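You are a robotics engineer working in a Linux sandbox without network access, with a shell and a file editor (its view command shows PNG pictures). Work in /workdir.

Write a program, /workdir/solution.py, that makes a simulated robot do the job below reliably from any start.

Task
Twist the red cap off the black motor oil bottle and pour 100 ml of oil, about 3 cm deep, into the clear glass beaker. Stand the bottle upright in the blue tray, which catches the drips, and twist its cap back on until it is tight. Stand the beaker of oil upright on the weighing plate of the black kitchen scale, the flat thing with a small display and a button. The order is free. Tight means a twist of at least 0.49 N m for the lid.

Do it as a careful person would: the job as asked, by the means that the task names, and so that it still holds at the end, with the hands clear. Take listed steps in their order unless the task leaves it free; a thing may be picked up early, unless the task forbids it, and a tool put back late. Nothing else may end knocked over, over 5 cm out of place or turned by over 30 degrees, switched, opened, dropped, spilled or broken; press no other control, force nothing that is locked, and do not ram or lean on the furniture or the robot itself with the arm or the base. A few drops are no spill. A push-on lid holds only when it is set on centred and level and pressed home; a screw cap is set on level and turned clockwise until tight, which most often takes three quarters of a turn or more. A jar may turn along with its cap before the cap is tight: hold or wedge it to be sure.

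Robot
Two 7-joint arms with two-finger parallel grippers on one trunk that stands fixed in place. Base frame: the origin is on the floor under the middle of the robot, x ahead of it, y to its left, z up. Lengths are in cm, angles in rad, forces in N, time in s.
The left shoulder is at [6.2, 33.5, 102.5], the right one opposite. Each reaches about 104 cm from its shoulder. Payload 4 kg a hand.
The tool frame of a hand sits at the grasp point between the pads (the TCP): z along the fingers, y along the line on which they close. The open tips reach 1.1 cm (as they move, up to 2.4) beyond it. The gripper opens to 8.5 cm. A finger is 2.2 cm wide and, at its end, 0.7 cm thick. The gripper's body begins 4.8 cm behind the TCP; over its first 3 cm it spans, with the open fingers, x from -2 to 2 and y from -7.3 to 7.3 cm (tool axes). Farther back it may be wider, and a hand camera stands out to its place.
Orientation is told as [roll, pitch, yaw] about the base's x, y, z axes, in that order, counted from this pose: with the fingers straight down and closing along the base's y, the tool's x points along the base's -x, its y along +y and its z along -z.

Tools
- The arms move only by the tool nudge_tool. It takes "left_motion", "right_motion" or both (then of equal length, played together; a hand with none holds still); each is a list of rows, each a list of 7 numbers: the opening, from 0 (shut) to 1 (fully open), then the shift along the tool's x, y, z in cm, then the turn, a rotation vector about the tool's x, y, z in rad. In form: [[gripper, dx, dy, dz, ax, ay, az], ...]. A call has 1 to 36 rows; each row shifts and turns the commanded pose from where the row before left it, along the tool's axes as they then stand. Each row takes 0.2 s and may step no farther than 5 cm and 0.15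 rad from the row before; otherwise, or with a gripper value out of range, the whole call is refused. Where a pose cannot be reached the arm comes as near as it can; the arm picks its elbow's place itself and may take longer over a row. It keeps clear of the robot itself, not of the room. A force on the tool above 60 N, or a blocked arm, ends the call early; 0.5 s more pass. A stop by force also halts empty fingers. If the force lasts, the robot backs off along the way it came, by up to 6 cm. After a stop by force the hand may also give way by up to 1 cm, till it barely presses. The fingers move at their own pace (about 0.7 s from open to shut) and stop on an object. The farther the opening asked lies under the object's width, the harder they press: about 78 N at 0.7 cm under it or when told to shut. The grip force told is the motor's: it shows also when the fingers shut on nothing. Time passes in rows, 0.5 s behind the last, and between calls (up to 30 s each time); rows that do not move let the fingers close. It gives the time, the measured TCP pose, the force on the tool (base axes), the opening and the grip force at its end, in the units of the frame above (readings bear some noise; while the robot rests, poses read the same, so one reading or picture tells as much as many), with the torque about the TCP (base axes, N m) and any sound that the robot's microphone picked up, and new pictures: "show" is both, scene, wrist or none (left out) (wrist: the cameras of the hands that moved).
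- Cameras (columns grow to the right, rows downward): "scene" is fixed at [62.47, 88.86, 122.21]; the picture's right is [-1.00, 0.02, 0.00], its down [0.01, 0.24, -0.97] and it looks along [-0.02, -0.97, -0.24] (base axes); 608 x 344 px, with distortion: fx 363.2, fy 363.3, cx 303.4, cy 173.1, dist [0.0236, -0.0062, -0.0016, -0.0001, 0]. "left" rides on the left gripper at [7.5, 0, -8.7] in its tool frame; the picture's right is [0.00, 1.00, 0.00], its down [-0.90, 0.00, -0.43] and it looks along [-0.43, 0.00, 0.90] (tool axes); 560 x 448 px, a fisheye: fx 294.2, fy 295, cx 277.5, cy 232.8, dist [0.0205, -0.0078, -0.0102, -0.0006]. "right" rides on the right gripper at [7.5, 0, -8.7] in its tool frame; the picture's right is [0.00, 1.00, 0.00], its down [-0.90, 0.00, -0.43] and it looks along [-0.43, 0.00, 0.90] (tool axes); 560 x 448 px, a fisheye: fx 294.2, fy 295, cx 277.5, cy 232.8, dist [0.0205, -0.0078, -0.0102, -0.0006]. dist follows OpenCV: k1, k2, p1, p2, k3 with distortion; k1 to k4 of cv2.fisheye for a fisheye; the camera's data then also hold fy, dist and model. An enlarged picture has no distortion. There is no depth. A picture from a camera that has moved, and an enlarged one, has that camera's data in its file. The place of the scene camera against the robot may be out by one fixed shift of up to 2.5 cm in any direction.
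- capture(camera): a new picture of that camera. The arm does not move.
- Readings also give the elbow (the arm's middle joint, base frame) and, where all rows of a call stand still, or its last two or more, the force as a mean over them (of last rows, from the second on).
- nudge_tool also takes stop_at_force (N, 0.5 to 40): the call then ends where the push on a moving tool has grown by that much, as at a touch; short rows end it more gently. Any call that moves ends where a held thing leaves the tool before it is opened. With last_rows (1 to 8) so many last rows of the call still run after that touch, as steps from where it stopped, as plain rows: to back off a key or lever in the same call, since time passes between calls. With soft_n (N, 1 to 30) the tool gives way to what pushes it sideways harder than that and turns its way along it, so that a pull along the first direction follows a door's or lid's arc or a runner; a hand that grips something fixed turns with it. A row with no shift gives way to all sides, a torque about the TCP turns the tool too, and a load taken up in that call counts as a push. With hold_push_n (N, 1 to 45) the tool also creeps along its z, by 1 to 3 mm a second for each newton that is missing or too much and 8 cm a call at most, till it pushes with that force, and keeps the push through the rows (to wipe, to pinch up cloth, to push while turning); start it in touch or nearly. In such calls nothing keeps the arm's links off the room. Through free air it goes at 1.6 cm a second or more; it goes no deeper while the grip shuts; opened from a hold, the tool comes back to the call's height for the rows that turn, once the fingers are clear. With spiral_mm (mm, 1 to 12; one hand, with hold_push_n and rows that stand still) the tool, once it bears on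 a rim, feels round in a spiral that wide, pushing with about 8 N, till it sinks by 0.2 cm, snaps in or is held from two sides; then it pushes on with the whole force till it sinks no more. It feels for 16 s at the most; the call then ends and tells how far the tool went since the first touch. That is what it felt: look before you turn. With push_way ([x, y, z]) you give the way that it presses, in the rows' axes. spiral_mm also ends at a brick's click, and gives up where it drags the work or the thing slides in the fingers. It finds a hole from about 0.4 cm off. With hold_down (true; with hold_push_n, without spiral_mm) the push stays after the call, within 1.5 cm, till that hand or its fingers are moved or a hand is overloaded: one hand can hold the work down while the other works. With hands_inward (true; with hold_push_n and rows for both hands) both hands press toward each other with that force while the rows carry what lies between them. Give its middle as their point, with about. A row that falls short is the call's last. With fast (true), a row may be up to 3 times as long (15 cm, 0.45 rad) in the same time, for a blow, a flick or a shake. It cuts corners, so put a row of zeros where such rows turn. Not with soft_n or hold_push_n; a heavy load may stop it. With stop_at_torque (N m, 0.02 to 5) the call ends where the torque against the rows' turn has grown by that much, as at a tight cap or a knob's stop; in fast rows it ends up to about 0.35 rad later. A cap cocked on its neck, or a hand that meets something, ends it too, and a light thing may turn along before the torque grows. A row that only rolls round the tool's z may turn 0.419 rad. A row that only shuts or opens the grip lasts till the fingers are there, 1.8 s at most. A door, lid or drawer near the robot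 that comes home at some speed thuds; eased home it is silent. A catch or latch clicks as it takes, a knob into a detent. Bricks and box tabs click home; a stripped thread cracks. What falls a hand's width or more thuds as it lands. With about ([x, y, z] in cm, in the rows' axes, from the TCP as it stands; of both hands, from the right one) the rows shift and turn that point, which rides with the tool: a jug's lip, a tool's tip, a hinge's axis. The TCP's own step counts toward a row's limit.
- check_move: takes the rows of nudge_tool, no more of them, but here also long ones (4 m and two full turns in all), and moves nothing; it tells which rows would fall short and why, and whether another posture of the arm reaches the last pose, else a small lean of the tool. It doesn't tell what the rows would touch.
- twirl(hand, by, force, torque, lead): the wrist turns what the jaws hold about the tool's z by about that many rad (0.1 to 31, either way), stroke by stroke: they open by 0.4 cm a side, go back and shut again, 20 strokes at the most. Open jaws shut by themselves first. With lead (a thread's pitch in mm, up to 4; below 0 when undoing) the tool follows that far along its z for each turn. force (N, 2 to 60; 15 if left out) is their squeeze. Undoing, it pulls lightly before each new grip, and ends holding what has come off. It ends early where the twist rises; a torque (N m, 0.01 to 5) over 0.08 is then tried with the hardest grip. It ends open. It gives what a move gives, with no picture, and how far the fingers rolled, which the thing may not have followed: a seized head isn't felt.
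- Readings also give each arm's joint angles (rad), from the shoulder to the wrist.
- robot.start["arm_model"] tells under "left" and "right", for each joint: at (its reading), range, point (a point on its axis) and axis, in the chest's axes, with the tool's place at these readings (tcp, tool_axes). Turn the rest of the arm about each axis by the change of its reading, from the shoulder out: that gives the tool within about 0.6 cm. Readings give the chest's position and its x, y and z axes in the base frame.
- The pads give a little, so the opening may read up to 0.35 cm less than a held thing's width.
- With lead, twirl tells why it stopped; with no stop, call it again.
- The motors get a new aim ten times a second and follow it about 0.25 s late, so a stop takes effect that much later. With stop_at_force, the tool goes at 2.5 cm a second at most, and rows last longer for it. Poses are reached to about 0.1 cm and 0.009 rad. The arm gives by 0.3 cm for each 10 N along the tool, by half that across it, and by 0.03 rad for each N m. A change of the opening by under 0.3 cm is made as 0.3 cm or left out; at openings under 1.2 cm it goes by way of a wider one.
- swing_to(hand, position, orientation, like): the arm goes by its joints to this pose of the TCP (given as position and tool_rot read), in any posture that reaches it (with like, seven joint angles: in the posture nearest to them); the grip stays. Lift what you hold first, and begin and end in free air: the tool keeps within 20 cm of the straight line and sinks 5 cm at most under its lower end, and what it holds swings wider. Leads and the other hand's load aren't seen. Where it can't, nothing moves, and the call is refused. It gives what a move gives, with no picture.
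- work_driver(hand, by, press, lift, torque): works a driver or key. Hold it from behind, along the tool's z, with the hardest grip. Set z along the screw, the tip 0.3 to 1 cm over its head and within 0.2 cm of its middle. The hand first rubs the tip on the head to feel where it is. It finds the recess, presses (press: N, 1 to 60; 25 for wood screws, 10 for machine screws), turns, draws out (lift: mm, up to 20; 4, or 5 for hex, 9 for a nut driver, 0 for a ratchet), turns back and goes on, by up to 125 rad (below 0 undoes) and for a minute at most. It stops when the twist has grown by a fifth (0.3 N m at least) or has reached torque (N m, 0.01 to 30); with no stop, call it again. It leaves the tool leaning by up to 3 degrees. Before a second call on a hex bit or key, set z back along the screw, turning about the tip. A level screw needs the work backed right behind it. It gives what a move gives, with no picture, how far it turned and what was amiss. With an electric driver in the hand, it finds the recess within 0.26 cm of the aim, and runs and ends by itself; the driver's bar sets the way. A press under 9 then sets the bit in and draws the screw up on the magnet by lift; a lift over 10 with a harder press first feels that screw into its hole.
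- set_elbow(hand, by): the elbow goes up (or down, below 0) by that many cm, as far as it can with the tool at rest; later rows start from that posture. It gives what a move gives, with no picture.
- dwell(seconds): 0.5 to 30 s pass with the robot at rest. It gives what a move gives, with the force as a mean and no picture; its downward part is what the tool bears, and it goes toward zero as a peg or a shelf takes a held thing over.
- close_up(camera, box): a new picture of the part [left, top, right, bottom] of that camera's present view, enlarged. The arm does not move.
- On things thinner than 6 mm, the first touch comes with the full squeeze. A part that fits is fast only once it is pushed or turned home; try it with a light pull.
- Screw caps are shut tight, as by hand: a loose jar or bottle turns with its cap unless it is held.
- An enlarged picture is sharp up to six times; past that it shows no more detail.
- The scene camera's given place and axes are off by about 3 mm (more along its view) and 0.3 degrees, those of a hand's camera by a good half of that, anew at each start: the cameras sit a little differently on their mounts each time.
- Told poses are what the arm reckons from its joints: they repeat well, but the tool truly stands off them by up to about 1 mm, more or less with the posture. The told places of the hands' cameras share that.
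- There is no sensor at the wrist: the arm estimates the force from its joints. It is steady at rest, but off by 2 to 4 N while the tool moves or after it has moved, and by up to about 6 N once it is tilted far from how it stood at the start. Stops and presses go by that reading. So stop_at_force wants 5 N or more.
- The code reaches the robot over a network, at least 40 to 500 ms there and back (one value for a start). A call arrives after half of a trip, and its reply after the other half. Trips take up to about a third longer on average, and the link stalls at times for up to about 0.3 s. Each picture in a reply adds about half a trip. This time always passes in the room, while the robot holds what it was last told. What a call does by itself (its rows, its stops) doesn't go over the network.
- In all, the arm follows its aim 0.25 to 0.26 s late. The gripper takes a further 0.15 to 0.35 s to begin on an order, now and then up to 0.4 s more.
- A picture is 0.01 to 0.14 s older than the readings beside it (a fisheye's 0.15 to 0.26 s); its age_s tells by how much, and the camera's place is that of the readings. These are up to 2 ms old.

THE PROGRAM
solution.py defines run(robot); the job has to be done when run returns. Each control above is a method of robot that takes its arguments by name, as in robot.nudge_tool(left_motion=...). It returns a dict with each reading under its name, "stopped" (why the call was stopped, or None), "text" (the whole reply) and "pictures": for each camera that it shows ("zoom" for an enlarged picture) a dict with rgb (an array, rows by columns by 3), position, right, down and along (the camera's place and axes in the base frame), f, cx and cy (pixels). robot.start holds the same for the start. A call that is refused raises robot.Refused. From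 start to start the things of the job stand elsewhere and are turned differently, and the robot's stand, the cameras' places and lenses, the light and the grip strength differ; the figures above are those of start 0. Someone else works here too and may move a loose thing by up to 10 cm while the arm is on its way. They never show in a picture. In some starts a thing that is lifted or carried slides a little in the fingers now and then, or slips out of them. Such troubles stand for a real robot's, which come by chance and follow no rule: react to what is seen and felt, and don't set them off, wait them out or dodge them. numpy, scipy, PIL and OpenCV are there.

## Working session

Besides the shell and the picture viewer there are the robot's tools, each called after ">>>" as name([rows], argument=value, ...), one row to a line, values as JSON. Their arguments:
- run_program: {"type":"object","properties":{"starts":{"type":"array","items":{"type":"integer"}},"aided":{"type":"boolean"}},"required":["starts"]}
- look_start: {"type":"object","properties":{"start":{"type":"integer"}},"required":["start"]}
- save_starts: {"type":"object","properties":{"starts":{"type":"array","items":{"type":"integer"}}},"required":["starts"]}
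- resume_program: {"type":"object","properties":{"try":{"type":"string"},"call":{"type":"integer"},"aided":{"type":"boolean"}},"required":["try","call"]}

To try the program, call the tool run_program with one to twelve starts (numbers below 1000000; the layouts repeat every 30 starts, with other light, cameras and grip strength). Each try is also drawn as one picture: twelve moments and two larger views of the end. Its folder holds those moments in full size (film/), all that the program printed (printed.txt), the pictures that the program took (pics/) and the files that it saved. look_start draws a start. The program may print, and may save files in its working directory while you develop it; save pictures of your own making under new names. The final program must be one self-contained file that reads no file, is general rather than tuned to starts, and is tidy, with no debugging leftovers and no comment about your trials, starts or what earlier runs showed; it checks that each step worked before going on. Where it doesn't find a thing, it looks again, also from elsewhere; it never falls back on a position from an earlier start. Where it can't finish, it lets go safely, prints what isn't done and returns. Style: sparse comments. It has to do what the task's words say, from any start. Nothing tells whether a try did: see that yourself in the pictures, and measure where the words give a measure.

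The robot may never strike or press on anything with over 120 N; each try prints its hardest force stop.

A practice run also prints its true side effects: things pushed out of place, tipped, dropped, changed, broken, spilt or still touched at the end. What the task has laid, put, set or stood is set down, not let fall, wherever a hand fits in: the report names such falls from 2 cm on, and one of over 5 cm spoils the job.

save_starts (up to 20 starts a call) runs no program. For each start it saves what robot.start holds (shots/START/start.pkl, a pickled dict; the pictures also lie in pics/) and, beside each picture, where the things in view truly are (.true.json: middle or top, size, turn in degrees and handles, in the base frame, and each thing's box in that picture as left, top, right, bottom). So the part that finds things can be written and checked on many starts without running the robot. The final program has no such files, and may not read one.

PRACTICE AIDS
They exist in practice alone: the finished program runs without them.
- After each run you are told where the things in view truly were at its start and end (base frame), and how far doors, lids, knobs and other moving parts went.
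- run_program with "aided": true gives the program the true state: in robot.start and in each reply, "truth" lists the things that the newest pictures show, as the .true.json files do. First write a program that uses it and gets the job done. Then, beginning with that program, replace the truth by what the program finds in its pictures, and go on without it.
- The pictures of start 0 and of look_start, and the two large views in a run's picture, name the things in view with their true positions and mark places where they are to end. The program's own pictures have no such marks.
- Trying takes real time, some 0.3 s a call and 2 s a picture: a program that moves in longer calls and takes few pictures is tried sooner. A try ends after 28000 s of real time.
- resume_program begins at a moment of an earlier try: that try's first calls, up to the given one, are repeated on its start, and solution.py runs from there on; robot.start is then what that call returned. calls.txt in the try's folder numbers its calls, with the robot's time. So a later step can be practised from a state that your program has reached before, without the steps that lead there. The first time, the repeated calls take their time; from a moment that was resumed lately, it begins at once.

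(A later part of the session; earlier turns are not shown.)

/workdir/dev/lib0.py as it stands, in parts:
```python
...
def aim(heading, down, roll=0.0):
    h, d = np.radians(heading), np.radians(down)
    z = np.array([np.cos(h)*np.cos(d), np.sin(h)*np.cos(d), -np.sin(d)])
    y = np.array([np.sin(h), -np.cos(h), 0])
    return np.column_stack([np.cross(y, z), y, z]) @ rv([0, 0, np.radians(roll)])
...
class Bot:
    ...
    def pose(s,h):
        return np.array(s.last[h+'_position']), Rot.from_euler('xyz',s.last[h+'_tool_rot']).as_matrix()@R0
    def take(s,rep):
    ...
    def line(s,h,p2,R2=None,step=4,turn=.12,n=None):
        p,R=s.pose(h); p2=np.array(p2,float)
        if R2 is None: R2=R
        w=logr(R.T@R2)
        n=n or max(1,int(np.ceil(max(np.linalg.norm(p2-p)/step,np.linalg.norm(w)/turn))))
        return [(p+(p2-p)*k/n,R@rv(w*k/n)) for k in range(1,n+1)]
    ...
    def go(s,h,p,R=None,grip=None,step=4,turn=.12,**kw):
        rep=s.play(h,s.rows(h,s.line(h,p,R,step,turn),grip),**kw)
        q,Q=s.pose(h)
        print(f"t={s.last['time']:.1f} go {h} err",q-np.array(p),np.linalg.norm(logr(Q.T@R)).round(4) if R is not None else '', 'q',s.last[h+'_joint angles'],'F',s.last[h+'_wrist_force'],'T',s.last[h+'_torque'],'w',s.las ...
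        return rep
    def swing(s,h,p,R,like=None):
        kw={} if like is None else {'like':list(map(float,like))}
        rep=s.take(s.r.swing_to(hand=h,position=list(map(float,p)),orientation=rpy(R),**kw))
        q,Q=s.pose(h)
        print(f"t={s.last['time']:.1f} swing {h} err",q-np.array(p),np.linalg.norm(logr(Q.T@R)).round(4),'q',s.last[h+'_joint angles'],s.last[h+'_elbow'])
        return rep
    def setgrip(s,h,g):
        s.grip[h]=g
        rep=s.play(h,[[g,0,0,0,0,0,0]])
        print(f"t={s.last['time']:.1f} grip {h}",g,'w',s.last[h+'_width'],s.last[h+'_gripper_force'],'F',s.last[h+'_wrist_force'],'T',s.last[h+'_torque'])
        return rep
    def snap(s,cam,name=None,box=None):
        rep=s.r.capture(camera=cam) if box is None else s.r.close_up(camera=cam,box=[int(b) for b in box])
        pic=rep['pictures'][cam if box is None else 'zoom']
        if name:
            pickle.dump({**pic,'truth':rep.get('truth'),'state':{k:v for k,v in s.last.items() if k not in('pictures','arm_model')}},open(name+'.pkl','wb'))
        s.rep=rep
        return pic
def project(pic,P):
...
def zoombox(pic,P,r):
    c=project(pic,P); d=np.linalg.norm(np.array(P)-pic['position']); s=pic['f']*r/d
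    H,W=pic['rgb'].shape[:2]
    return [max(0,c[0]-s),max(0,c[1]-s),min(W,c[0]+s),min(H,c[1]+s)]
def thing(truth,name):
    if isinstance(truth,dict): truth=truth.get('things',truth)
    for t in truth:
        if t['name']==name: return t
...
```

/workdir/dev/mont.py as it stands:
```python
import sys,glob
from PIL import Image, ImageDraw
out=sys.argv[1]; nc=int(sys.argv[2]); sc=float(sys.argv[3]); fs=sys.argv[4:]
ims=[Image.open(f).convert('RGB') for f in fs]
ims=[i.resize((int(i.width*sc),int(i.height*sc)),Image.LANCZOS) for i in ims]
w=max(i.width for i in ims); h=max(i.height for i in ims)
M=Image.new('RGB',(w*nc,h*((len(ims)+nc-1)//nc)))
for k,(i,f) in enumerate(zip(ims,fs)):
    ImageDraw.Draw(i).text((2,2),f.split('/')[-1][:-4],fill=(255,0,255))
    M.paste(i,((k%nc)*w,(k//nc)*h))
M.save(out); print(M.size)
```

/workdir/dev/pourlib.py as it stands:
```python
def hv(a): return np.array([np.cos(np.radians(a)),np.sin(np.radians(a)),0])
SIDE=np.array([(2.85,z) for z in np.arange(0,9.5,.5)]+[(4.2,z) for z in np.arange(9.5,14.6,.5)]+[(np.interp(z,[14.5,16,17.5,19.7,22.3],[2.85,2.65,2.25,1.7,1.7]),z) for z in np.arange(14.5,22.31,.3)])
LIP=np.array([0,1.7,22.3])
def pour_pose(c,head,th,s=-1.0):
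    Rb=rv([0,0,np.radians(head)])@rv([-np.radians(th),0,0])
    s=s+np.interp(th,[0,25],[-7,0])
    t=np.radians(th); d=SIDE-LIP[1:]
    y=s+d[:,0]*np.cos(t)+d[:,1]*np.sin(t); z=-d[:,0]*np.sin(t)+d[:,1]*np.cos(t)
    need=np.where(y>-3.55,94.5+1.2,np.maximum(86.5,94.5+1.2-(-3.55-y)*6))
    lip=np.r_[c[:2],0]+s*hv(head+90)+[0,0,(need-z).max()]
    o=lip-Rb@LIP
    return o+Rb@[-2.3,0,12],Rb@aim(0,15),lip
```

View /workdir/dev/m.png

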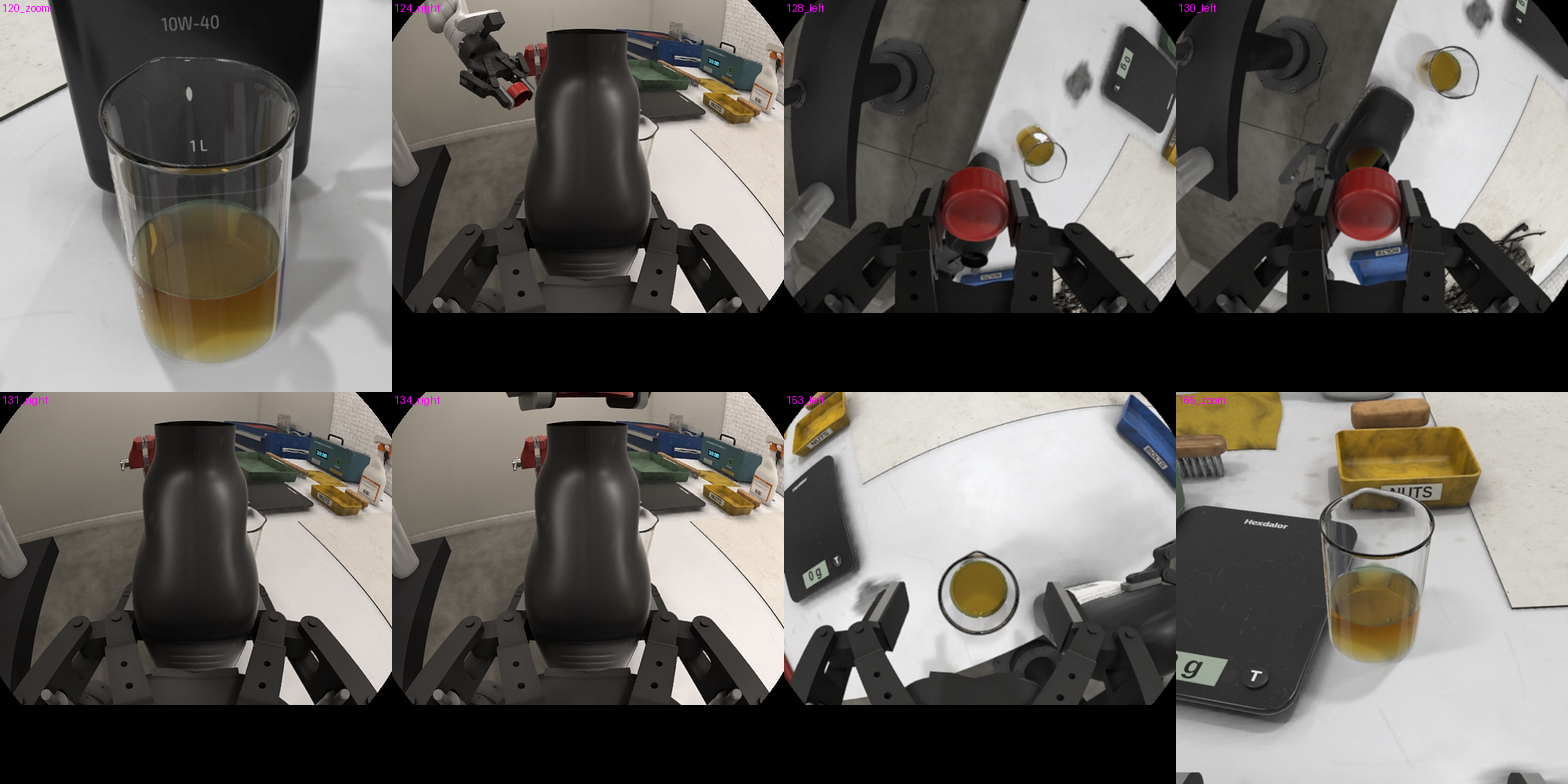

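```bash
cd /workdir
grep -n '220.7' runs/012_start0/calls.txt; cat > dev/e11.py <<'E'
def run(robot):
    b=Bot(robot); b.grip['right']=0; b.grip['left']=1
    bk=np.array([60.2,7.7,89.7])
    b.go('left',[45,25,112],aim(-25,60))
    p,R=b.pose('right')
    b.go('right',p+[0,0,1.5],R,step=1)
    b.go('right',np.array([62,-12,102.5])-2.3*hv(60),aim(60,15),step=2,turn=.08)
    R=aim(31,15); g=np.array([69.9,-37.9,97.3])-2.3*hv(31)
    b.go('right',g+[0,0,5.2],R,step=2,turn=.08)
    b.snap('right','tray')
    b.go('right',g-[0,0,.8],R,step=.5,stop_at_force=8)
    b.setgrip('right',1)
    b.go('right',g-9*hv(31)+[0,0,4],R,step=2)
    b.snap('right','tray2'); print(thing(b.rep['truth'],'motor oil bottle'))
    R=aim(-25,60); g=np.r_[bk[:2],92.5]; pan=np.array([81.8,30.4,86.8])
    b.go('left',g+[0,0,8],R)
    b.snap('left','pre')
    b.go('left',g,R,step=1.5,stop_at_force=8)
    b.setgrip('left',6.6/8.5)
    b.go('left',g+[0,0,3.5],R,step=1)
    b.snap('left','up')
    R2=aim(-5,60); g2=np.r_[pan[:2]-[.5,0],92.5+1.8]
    b.go('left',g2+[0,0,1.7],R2,step=1.5)
    b.go('left',g2-[0,0,.6],R2,step=.3,stop_at_force=5)
    b.setgrip('left',1)
    b.go('left',g2+[-2,0,8],R2,step=2)
    b.go('left',g2+[-22,2,4],aim(-5,30))
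    L=b.snap('left','disp'); print(thing(b.rep['truth'],'lab beaker'))
    b.snap('left','dispz',zoombox(L,pan+[-5,0,3],11))
E
cat dev/lib0.py dev/pourlib.py dev/e11.py > solution.py
```

```text
120:120 220.7 s nudge_tool
```

>>> resume_program(try="012_start0", call=120, aided=true)

```text
start 0: the program ran to its end; ended at 258 s after 22 calls; force stops 0; side effects: none; picture: runs/013_start0/film.png
truly, at the start (base frame, cm): motor oil bottle middle [70.5, -3.1, 96.1], turned -178.0 degrees; lab beaker middle [60.2, 7.7, 89.7], turned 157.0 degrees; bolt tray top [69.9, -37.9, 85.4], turned -149.0 degrees; kitchen scale pan top [81.8, 30.4, 86.8], turned -90.0 degrees; lid middle [70.5, -3.1, 106.5], turned -178.0 degrees
truly, at the end (base frame, cm): motor oil bottle middle [69.8, -37.9, 96.7], turned -149.0 degrees; lab beaker middle [81.3, 30.5, 91.5], turned 179.0 degrees; kitchen scale pan top [81.8, 30.4, 86.8], turned -90.0 degrees; lid middle [69.7, -37.9, 107.1], turned -158.0 degrees; kitchen scale tare button middle [71.4, 24.9, 86.9], slid to -0.0 (shut 0.0, open 0.2); blue bolt tray middle [69.9, -37.9, 87.1], turned -149.0 degrees; kitchen scale middle [80.0, 30.4, 85.9], turned -90.0 degrees; vice jaw middle [51.5, 60.0, 92.0], slid to 0.0 (shut 0.0, open 8.0); vice screw bar middle [44.0, 60.0, 89.6], turned to 0.0 degrees (shut 0.0, open 200.0); black wire connector middle [90.3, -50.7, 85.8], turned -141.0 degrees; M10 x 105 head bolt middle [90.4, -52.6, 86.0], turned -129.0 degrees; tall 10 mm hex nut middle [94.4, -50.9, 85.6], turned -3.0 degrees; thin signal wire middle [95.6, -48.1, 86.9]; brass cable eye middle [95.4, -35.2, 87.0], turned 107.0 degrees; clutch lifter plate middle [95.0, -52.9, 85.6],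 turned -90.0 degrees; M6 x 22 flange bolt middle [94.0, -57.3, 85.7], turned -153.0 degrees
truly, parts that move: kitchen scale tare button slides from 0 (shut) to 2 (open) mm: -0 at the start, -0 to -0 on the way, -0 at the end; vice jaw slides from 0 (shut) to 80 (open) mm: 0 at the start, 0 to 0 on the way, 0 at the end; vice screw bar turns from 0 (shut) to 200 (open) degrees: 0 at the start, 0 to 0 on the way, 0 at the end
 by as much as was asked; the commanded pose now lies on the row's line, as far along as the tool got
  >> stopped in row 11 (right hand): the force on the tool changed by as much as was asked; the commanded pose now lies on the row's line, as far along as the tool got
t=231.7 go right err [-0.019  0.025  1.92 ] 0.0147 q [-0.59, 0.726, -0.073, 1.948, 1.246, -1.086, -0.436] F [-0.8, 1.8, -8.7] T [0.2, -0.84, -0.51] w 5.71 74.8
t=233.1 grip right 1 w 8.52 0.1 F [-2.1, 1.7, -3.6] T [0.11, -0.6, -0.53]
t=235.5 go right err [-0.034  0.04  -0.06 ] 0.0083 q [-0.754, 0.6, -0.017, 2.049, 1.445, -1.187, -0.506] F [-0.4, 3.3, -1.1] T [-0.12, -0.19, -0.62] w 8.52 0.0
{'name': 'motor oil bottle', 'centre': [69.8, -37.9, 96.7], 'size': [11.7, 5.8, 22.3], 'yaw': -149.0, 'tilt': 1, 'foot_top_z': [85.4, 107.9]}
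t=237.7 go left err [ 0.05 -0.08  0.07] 0.0035 q [0.431, 0.396, -0.003, 1.634, -0.005, 0.59, 0.005] F [-0.2, 2.2, 0.1] T [-0.39, 0.04, -0.25] w 8.52 0.0
t=241.7 go left err [-0.01  0.04 -0.07] 0.0048 q [0.438, 0.501, 0.003, 1.765, 0.003, 0.354, -0.002] F [0.8, 0.0, -0.5] T [-0.04, 0.0, 0.11] w 8.52 0.0
t=243.1 grip left 0.776470588235294 w 7.0 37.5 F [0.8, -1.0, 0.0] T [0.11, 0.02, 0.02]
t=244.7 go left err [ 0.02 -0.04 -0.05] 0.0019 q [0.431, 0.45, -0.005, 1.716, -0.002, 0.452, 0.003] F [-0.8, 1.1, -3.9] T [-0.27, -0.35, -0.18] w 7.0 37.4
t=249.9 go left err [-0.07 -0.04  0.03] 0.0065 q [0.04, 0.785, 0.04, 1.089, -0.087, 0.745, 0.12] F [-0.1, 2.0, -2.5] T [-0.36, -0.14, -0.11] w 7.0 37.0
  STOPPED stopped in row 8 (left hand): the force on the tool changed by as much as was asked; the commanded pose now lies on the row's line, as far along as the tool got
  >> stopped in row 8 (left hand): the force on the tool changed by as much as was asked; the commanded pose now lies on the row's line, as far along as the tool got
t=252.3 go left err [0.01 0.02 0.62] 0.0032 q [0.031, 0.803, 0.031, 1.11, -0.094, 0.707, 0.127] F [0.9, 1.4, -0.7] T [-0.33, 0.05, 0.04] w 7.0 36.0
t=253.5 grip left 1 w 8.52 0.1 F [1.0, 1.4, -0.7] T [-0.38, 0.02, 0.06]
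t=255.1 go left err [-0.01  0.01 -0.03] 0.0032 q [0.035, 0.695, 0.037, 1.059, -0.084, 0.867, 0.113] F [0.5, 0.9, -1.6] T [-0.2, -0.18, -0.12] w 8.52 0.2
t=257.4 go left err [-0.01 -0.11 -0.04] 0.0079 q [-0.408, 0.367, -0.436, 2.374, -0.019, -0.611, 0.19] F [0.4, 1.8, -0.9] T [-0.05, 0.03, -0.14] w 8.52 0.1
{'name': 'lab beaker', 'centre': [81.3, 30.5, 91.5], 'size': [7.5, 7.1, 9.5], 'yaw': 179.0, 'tilt': 0, 'foot_top_z': [86.8, 96.3]}
```

```bash
cd /workdir; python3 dev/mont.py dev/m.png 4 0.7 $(ls runs/013_start0/pics/*.png | tail -6 | sed -n '1,2p;4p;6p')
```

```text
(1568, 392)
```

View /workdir/dev/m.png

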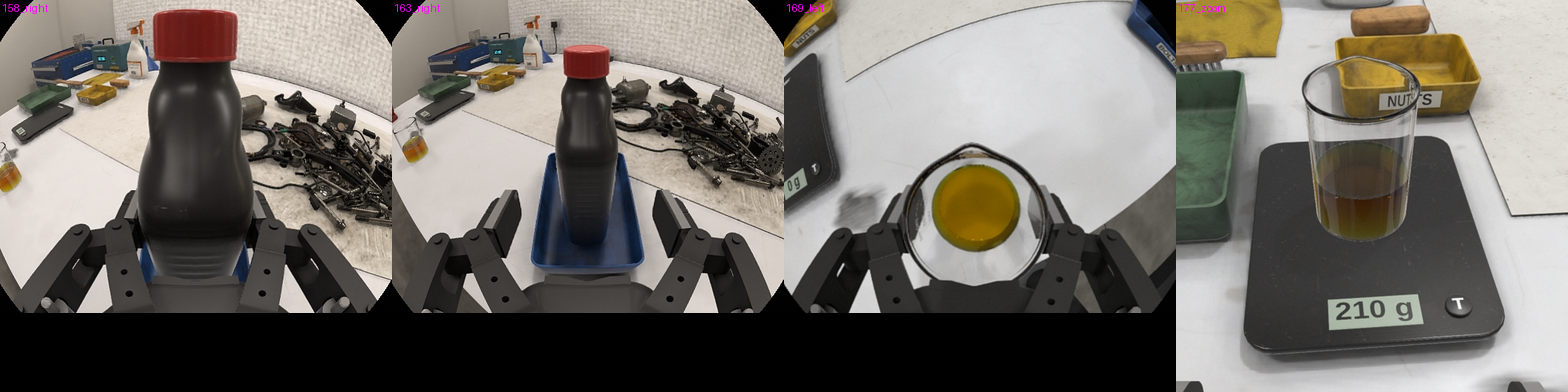

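```bash
cd /workdir
cat > dev/lv.py <<'E'
exec(open('dev/lib0.py').read())
c=np.array([60.2,7.7])
out=[]
for f in ('012_start0/lvlz','011_start0/q14','011_start0/q4'):
  pic=pickle.load(open(f'runs/{f}.pkl','rb'))
  a0=np.arctan2(*(pic['position'][:2]-c)[::-1])
  for off,r in ((0,3.45),(np.pi,3.3)):
    a=a0+off+np.radians(np.linspace(-80,80,280)); hs=np.arange(11,-2,-1/50)
    P=np.stack(np.broadcast_arrays(c[0]+r*np.cos(a),c[1]+r*np.sin(a),85+hs[:,None]),-1)
    uv=project(pic,P).astype(np.float32)
    im=cv2.remap(pic['rgb'],uv[...,0],uv[...,1],cv2.INTER_LINEAR)
    for z in range(-1,11):
        cv2.line(im,(0,(11-z)*50),(25,(11-z)*50),(255,0,0),1); cv2.line(im,(130,(11-z)*50),(150,(11-z)*50),(255,0,0),1); cv2.putText(im,str(z),(0,(11-z)*50-2),0,.4,(255,0,0))
    out.append(im)
cv2.imwrite('dev/m.png',np.hstack(out)[...,::-1]); print(pic['position'])
E
python3 dev/lv.py
```

```text
Traceback (most recent call last):
  File "/workdir/dev/lv.py", line 5, in <module>
    pic=pickle.load(open(f'runs/{f}.pkl','rb'))
                    ~~~~^^^^^^^^^^^^^^^^^^^^^^
FileNotFoundError: [Errno 2] No such file or directory: 'runs/011_start0/q14.pkl'
```

View /workdir/dev/m.png

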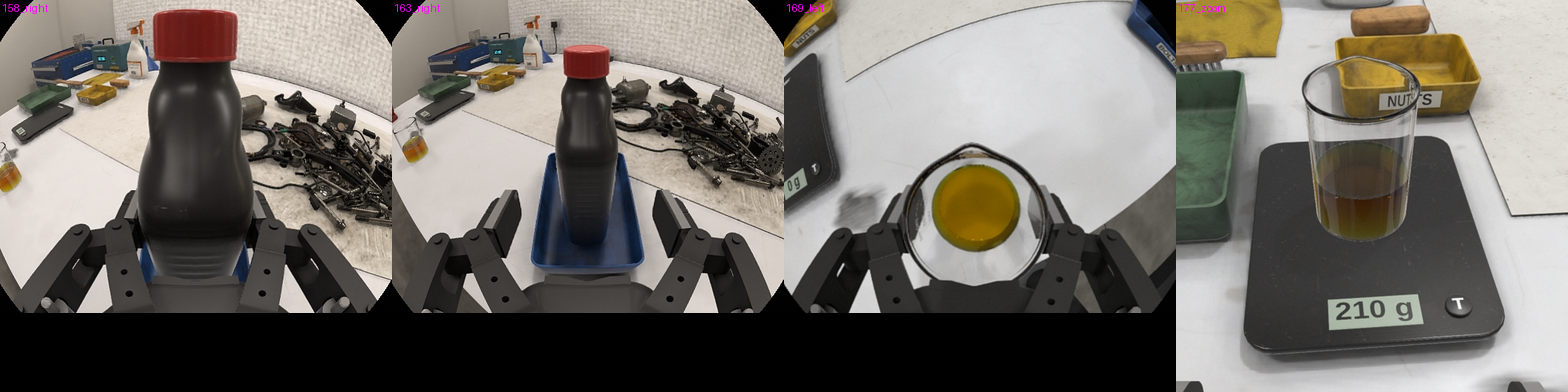

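```bash
cd /workdir; sed -i 's/q14/q13/' dev/lv.py; python3 dev/lv.py
```

```text
[ 44.35  24.23 106.15]
```

View /workdir/dev/m.png

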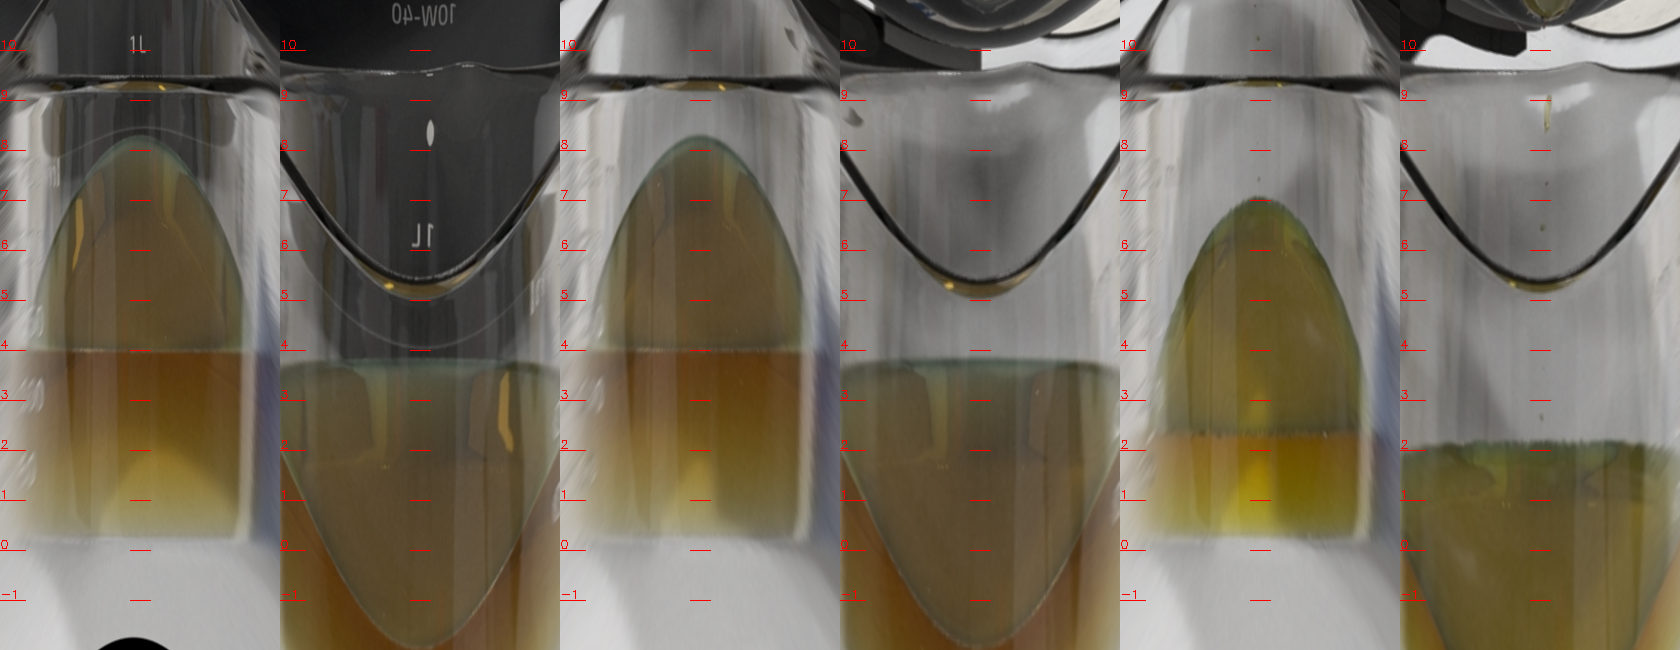

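```bash
cd /workdir
cat > dev/e12.py <<'E'
def run(robot):
    b=Bot(robot)
    b.swing('left',[42,20,126],aim(0,58),[.35,.04,-.18,1.28,0,1.3,-.4])
    b.swing('right',[42,-20,126],aim(0,58),[.4,.04,-.06,1.28,0,1.3,-.4])
    L=b.snap('left','sl'); T=b.rep['truth']; R=b.snap('right','sr'); T=T+b.rep['truth']
    for n,k,r in (('lab beaker','bk',9),('motor oil bottle','bo',17)):
        t=thing(T,n)
        for c,P in (('left',L),('right',R)): b.snap(c,k+c[0],zoombox(P,t['centre'],r))
E
cat dev/lib0.py dev/e12.py > solution.py
```

```text
(no output)
```

>>> run_program(starts=[0,1,2,3,4,5,6,7,8,9], aided=true)

```text
start 0: the program ran to its end; ended at 20 s after 8 calls; force stops 0; side effects: none; picture: runs/014_start0/film.png
truly, at the start (base frame, cm): motor oil bottle middle [70.5, -3.1, 96.1], turned -178.0 degrees; lab beaker middle [60.2, 7.7, 89.7], turned 157.0 degrees; bolt tray top [69.9, -37.9, 85.4], turned -149.0 degrees; kitchen scale pan top [81.8, 30.4, 86.8], turned -90.0 degrees; lid middle [70.5, -3.1, 106.5], turned -178.0 degrees
truly, at the end (base frame, cm): motor oil bottle middle [70.5, -3.1, 96.1], turned -178.0 degrees; lab beaker middle [60.2, 7.7, 89.7], turned 157.0 degrees; bolt tray top [69.9, -37.9, 85.4], turned -149.0 degrees; kitchen scale pan top [81.8, 30.4, 86.8], turned -90.0 degrees; lid middle [70.5, -3.1, 106.5], turned -178.0 degrees
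t=9.6 swing left err [-0.02 -0.02  0.01] 0.0034 q [0.171, -0.164, -0.307, 1.457, 0.206, 1.346, -0.478] [-0.9, 34.8, 143.97]
t=19.1 swing right err [-0.02  0.    0.02] 0.006 q [0.234, -0.161, -0.258, 1.457, 0.218, 1.349, -0.489] [-0.6, -35.1, 144.01]

start 1: the program ran to its end; ended at 21 s after 8 calls; force stops 0; side effects: none; picture: runs/014_start1/film.png
truly, at the start (base frame, cm): motor oil bottle middle [56.6, -5.6, 96.1], turned -144.0 degrees; lab beaker middle [57.8, 10.3, 89.7], turned 26.0 degrees; bolt tray top [63.3, -41.2, 85.2], turned 61.0 degrees; kitchen scale pan top [69.8, 29.0, 86.8], turned -90.0 degrees; lid middle [56.6, -5.6, 106.5], turned -144.0 degrees; kitchen scale tare button middle [59.4, 23.5, 86.9], slid to -0.0 (shut 0.0, open 0.2)
truly, at the end (base frame, cm): motor oil bottle middle [56.6, -5.6, 96.1], turned -144.0 degrees; lab beaker middle [57.8, 10.3, 89.7], turned 26.0 degrees; bolt tray top [63.3, -41.2, 85.2], turned 61.0 degrees; kitchen scale pan top [69.8, 29.0, 86.8], turned -90.0 degrees; lid middle [56.6, -5.6, 106.5], turned -144.0 degrees; kitchen scale tare button middle [59.4, 23.5, 86.9], slid to -0.0 (shut 0.0, open 0.2)
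truly, parts that move: kitchen scale tare button slides from 0 (shut) to 2 (open) mm: -0 at the start, -0 to -0 on the way, -0 at the end
t=9.7 swing left err [ 0.04 -0.03  0.03] 0.0031 q [0.171, -0.162, -0.309, 1.456, 0.209, 1.346, -0.483] [-0.82, 34.7, 144.0]
t=19.5 swing right err [-0.01  0.01 -0.01] 0.0051 q [0.276, -0.164, -0.232, 1.464, 0.236, 1.346, -0.508] [-0.59, -35.39, 144.01]

start 2: the program ran to its end; ended at 21 s after 8 calls; force stops 0; side effects: none; picture: runs/014_start2/film.png
truly, at the start (base frame, cm): motor oil bottle middle [51.6, -7.0, 96.1], turned 130.0 degrees; lab beaker middle [57.7, 13.3, 89.7], turned 2.0 degrees; bolt tray top [65.0, -22.8, 85.2], turned 170.0 degrees; kitchen scale pan top [62.6, 29.0, 86.8], turned -90.0 degrees; lid middle [51.6, -7.0, 106.5], turned 130.0 degrees; kitchen scale tare button middle [52.2, 23.5, 86.9], slid to -0.0 (shut 0.0, open 0.2); kitchen scale middle [60.8, 29.0, 85.9], turned -90.0 degrees; vice jaw middle [46.5, 55.0, 92.0], slid to 0.0 (shut 0.0, open 8.0); vice screw bar middle [39.0, 55.0, 89.6], turned to 0.0 degrees (shut 0.0, open 200.0)
truly, at the end (base frame, cm): motor oil bottle middle [51.6, -7.0, 96.1], turned 130.0 degrees; lab beaker middle [57.7, 13.3, 89.7], turned 2.0 degrees; bolt tray top [65.0, -22.8, 85.2], turned 170.0 degrees; kitchen scale pan top [62.6, 29.0, 86.8], turned -90.0 degrees; lid middle [51.6, -7.0, 106.5], turned 130.0 degrees; kitchen scale tare button middle [52.2, 23.5, 86.9], slid to -0.0 (shut 0.0, open 0.2)
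truly, parts that move: kitchen scale tare button slides from 0 (shut) to 2 (open) mm: -0 at the start, -0 to -0 on the way, -0 at the end; vice jaw slides from 0 (shut) to 80 (open) mm: 0 at the start, 0 to 0 on the way, 0 at the end; vice screw bar turns from 0 (shut) to 200 (open) degrees: 0 at the start, 0 to 0 on the way, 0 at the end
t=10.1 swing left err [0.03 0.01 0.03] 0.0023 q [0.136, -0.168, -0.332, 1.459, 0.199, 1.339, -0.473] [-0.99, 34.5, 143.9]
t=19.6 swing right err [-0.05  0.04  0.05] 0.0051 q [0.262, -0.164, -0.239, 1.461, 0.229, 1.346, -0.499] [-0.6, -35.4, 144.0]

start 3: the program ran to its end; ended at 22 s after 8 calls; force stops 0; side effects: none; picture: runs/014_start3/film.png
truly, at the start (base frame, cm): motor oil bottle middle [66.2, -14.5, 96.1], turned 14.0 degrees; lab beaker middle [69.4, -1.6, 89.7], turned 108.0 degrees; bolt tray top [54.0, -37.0, 85.2], turned -44.0 degrees; kitchen scale pan top [72.1, 24.0, 86.8], turned -90.0 degrees; lid middle [66.2, -14.5, 106.5], turned 14.0 degrees; kitchen scale tare button middle [61.7, 18.5, 86.9], slid to -0.0 (shut 0.0, open 0.2)
truly, at the end (base frame, cm): motor oil bottle middle [66.2, -14.5, 96.1], turned 14.0 degrees; lab beaker middle [69.4, -1.6, 89.7], turned 108.0 degrees; bolt tray top [54.0, -37.0, 85.2], turned -44.0 degrees; kitchen scale pan top [72.1, 24.0, 86.8], turned -90.0 degrees; lid middle [66.2, -14.5, 106.5], turned 14.0 degrees; kitchen scale tare button middle [61.7, 18.5, 86.9], slid to -0.0 (shut 0.0, open 0.2)
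truly, parts that move: kitchen scale tare button slides from 0 (shut) to 2 (open) mm: -0 at the start, -0 to -0 on the way, -0 at the end
t=9.4 swing left err [-0.02 -0.06  0.  ] 0.0062 q [0.188, -0.161, -0.297, 1.454, 0.211, 1.349, -0.482] [-0.69, 34.81, 144.0]
t=19.5 swing right err [0.05 0.01 0.  ] 0.0075 q [0.225, -0.159, -0.267, 1.454, 0.222, 1.353, -0.492] [-0.5, -35.1, 144.0]

start 4: the program ran to its end; ended at 20 s after 8 calls; force stops 0; side effects: none; picture: runs/014_start4/film.png
truly, at the start (base frame, cm): motor oil bottle middle [54.4, -14.0, 96.1], turned 92.0 degrees; lab beaker middle [70.0, 6.5, 89.7], turned 120.0 degrees; bolt tray top [54.1, -31.7, 85.2], turned 12.0 degrees; kitchen scale pan top [76.8, 26.9, 86.8], turned -90.0 degrees; lid middle [54.4, -14.0, 106.5], turned 92.0 degrees; blue bolt tray middle [54.1, -31.7, 87.0], turned 12.0 degrees
truly, at the end (base frame, cm): motor oil bottle middle [54.4, -14.0, 96.1], turned 92.0 degrees; lab beaker middle [70.0, 6.5, 89.7], turned 120.0 degrees; bolt tray top [54.1, -31.7, 85.2], turned 12.0 degrees; kitchen scale pan top [76.8, 26.9, 86.8], turned -90.0 degrees; lid middle [54.4, -14.0, 106.5], turned 92.0 degrees; blue bolt tray middle [54.1, -31.7, 87.0], turned 12.0 degrees
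t=9.3 swing left err [-0.04  0.   -0.03] 0.0039 q [0.206, -0.162, -0.281, 1.459, 0.215, 1.347, -0.489] [-0.67, 34.98, 143.99]
t=19.1 swing right err [-0.06  0.    0.05] 0.0054 q [0.223, -0.162, -0.272, 1.457, 0.223, 1.349, -0.497] [-0.7, -35.11, 144.01]

start 5: the program ran to its end; ended at 20 s after 8 calls; force stops 0; side effects: none; picture: runs/014_start5/film.png
truly, at the start (base frame, cm): motor oil bottle middle [51.6, -12.4, 96.1], turned -129.0 degrees; lab beaker middle [52.9, 4.2, 89.7], turned 9.0 degrees; bolt tray top [59.0, -37.4, 85.2], turned -165.0 degrees; kitchen scale pan top [60.4, 24.0, 86.8], turned -90.0 degrees; lid middle [51.6, -12.4, 106.5], turned -129.0 degrees; kitchen scale tare button middle [50.0, 18.5, 86.9], slid to -0.0 (shut 0.0, open 0.2); kitchen scale middle [58.6, 24.0, 85.9], turned -90.0 degrees
truly, at the end (base frame, cm): motor oil bottle middle [51.6, -12.4, 96.1], turned -129.0 degrees; lab beaker middle [52.9, 4.2, 89.7], turned 9.0 degrees; bolt tray top [59.0, -37.4, 85.2], turned -165.0 degrees; kitchen scale pan top [60.4, 24.0, 86.8], turned -90.0 degrees; lid middle [51.6, -12.4, 106.5], turned -129.0 degrees; kitchen scale tare button middle [50.0, 18.5, 86.9], slid to -0.0 (shut 0.0, open 0.2); kitchen scale middle [58.6, 24.0, 85.9], turned -90.0 degrees
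truly, parts that move: kitchen scale tare button slides from 0 (shut) to 2 (open) mm: -0 at the start, -0 to -0 on the way, -0 at the end
t=9.1 swing left err [ 0.05 -0.01  0.04] 0.0028 q [0.154, -0.164, -0.321, 1.457, 0.204, 1.342, -0.48] [-0.89, 34.6, 144.01]
t=18.8 swing right err [-0.03  0.02 -0.05] 0.0039 q [0.223, -0.166, -0.267, 1.464, 0.216, 1.34, -0.49] [-0.79, -35.11, 143.92]

start 6: the program ran to its end; ended at 23 s after 8 calls; force stops 0; side effects: none; picture: runs/014_start6/film.png
truly, at the start (base frame, cm): motor oil bottle middle [74.9, -5.6, 96.1], turned 49.0 degrees; lab beaker middle [71.0, 16.3, 89.7], turned 121.0 degrees; bolt tray top [63.2, -29.3, 85.2], turned 68.0 degrees; kitchen scale pan top [67.1, 34.0, 86.8], turned -90.0 degrees; kitchen scale tare button middle [56.7, 28.5, 86.9], slid to -0.0 (shut 0.0, open 0.2); lid middle [74.9, -5.6, 106.5], turned 49.0 degrees
truly, at the end (base frame, cm): motor oil bottle middle [74.9, -5.6, 96.1], turned 49.0 degrees; lab beaker middle [71.0, 16.3, 89.7], turned 121.0 degrees; bolt tray top [63.2, -29.3, 85.2], turned 68.0 degrees; kitchen scale pan top [67.1, 34.0, 86.8], turned -90.0 degrees; lid middle [74.9, -5.6, 106.5], turned 49.0 degrees; kitchen scale tare button middle [56.7, 28.5, 86.9], slid to -0.0 (shut 0.0, open 0.2)
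truly, parts that move: kitchen scale tare button slides from 0 (shut) to 2 (open) mm: -0 at the start, -0 to -0 on the way, -0 at the end
t=9.5 swing left err [0.02 0.01 0.02] 0.0027 q [0.134, -0.164, -0.333, 1.456, 0.199, 1.342, -0.473] [-0.99, 34.5, 144.02]
t=19.4 swing right err [-0.05  0.04 -0.04] 0.0023 q [0.194, -0.166, -0.29, 1.464, 0.213, 1.339, -0.489] [-0.86, -34.9, 143.9]

start 7: the program ran to its end; ended at 20 s after 8 calls; force stops 0; side effects: none; picture: runs/014_start7/film.png
truly, at the start (base frame, cm): motor oil bottle middle [68.9, -2.4, 96.1], turned -85.0 degrees; lab beaker middle [60.2, 12.6, 89.7], turned -16.0 degrees; bolt tray top [67.0, -32.7, 85.2], turned 49.0 degrees; kitchen scale pan top [76.5, 29.0, 86.8], turned -90.0 degrees; lid middle [68.9, -2.4, 106.5], turned -85.0 degrees
truly, at the end (base frame, cm): motor oil bottle middle [68.9, -2.4, 96.1], turned -85.0 degrees; lab beaker middle [60.2, 12.6, 89.7], turned -16.0 degrees; bolt tray top [67.0, -32.7, 85.2], turned 49.0 degrees; kitchen scale pan top [76.5, 29.0, 86.8], turned -90.0 degrees; lid middle [68.9, -2.4, 106.5], turned -85.0 degrees
t=9.8 swing left err [-0.05  0.02  0.01] 0.0023 q [0.145, -0.168, -0.321, 1.461, 0.195, 1.339, -0.469] [-1.1, 34.59, 143.9]
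t=19.4 swing right err [0.05 0.01 0.02] 0.0022 q [0.209, -0.164, -0.278, 1.461, 0.216, 1.342, -0.489] [-0.8, -35.0, 144.0]

start 8: the program ran to its end; ended at 17 s after 8 calls; force stops 0; side effects: none; picture: runs/014_start8/film.png
truly, at the start (base frame, cm): motor oil bottle middle [55.1, -11.5, 96.1], turned -77.0 degrees; lab beaker middle [58.4, 18.5, 89.7], turned -92.0 degrees; bolt tray top [63.7, -32.2, 85.2], turned 87.0 degrees; kitchen scale pan top [72.0, 34.0, 86.8], turned -90.0 degrees; lid middle [55.1, -11.5, 106.5], turned -77.0 degrees; kitchen scale tare button middle [61.6, 28.5, 86.9], slid to -0.0 (shut 0.0, open 0.2)
truly, at the end (base frame, cm): motor oil bottle middle [55.1, -11.5, 96.1], turned -77.0 degrees; lab beaker middle [58.4, 18.5, 89.7], turned -92.0 degrees; bolt tray top [63.7, -32.2, 85.2], turned 87.0 degrees; kitchen scale pan top [72.0, 34.0, 86.8], turned -90.0 degrees; lid middle [55.1, -11.5, 106.5], turned -77.0 degrees; kitchen scale tare button middle [61.6, 28.5, 86.9], slid to -0.0 (shut 0.0, open 0.2)
truly, parts that move: kitchen scale tare button slides from 0 (shut) to 2 (open) mm: -0 at the start, -0 to -0 on the way, -0 at the end
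t=9.7 swing left err [ 0.   -0.04 -0.03] 0.0034 q [0.171, -0.162, -0.307, 1.457, 0.208, 1.346, -0.482] [-0.81, 34.79, 143.99]
t=15.9 swing right err [0.01 0.02 0.02] 0.005 q [0.187, -0.162, -0.295, 1.456, 0.211, 1.347, -0.489] [-0.7, -34.9, 144.0]

start 9: the program ran to its end; ended at 24 s after 8 calls; force stops 0; side effects: none; picture: runs/014_start9/film.png
truly, at the start (base frame, cm): motor oil bottle middle [56.9, -2.5, 96.1], turned 92.0 degrees; lab beaker middle [65.5, 11.6, 89.7], turned -46.0 degrees; bolt tray top [60.1, -40.7, 85.2], turned 135.0 degrees; kitchen scale pan top [73.1, 29.0, 86.8], turned -90.0 degrees; lid middle [56.9, -2.5, 106.5], turned 92.0 degrees
truly, at the end (base frame, cm): motor oil bottle middle [56.9, -2.5, 96.1], turned 92.0 degrees; lab beaker middle [65.5, 11.6, 89.7], turned -46.0 degrees; bolt tray top [60.1, -40.7, 85.2], turned 135.0 degrees; kitchen scale pan top [73.1, 29.0, 86.8], turned -90.0 degrees; lid middle [56.9, -2.5, 106.5], turned 92.0 degrees; kitchen scale tare button middle [62.7, 23.5, 86.9], slid to -0.0 (shut 0.0, open 0.2)
truly, parts that move: kitchen scale tare button slides from 0 (shut) to 2 (open) mm: -0 at the start, -0 to -0 on the way, -0 at the end
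t=9.8 swing left err [-0.02 -0.01 -0.03] 0.0059 q [0.159, -0.168, -0.316, 1.463, 0.206, 1.337, -0.476] [-1.0, 34.69, 143.88]
t=19.7 swing right err [-0.03  0.03 -0.03] 0.0044 q [0.253, -0.161, -0.25, 1.461, 0.23, 1.349, -0.503] [-0.5, -35.3, 144.01]
```

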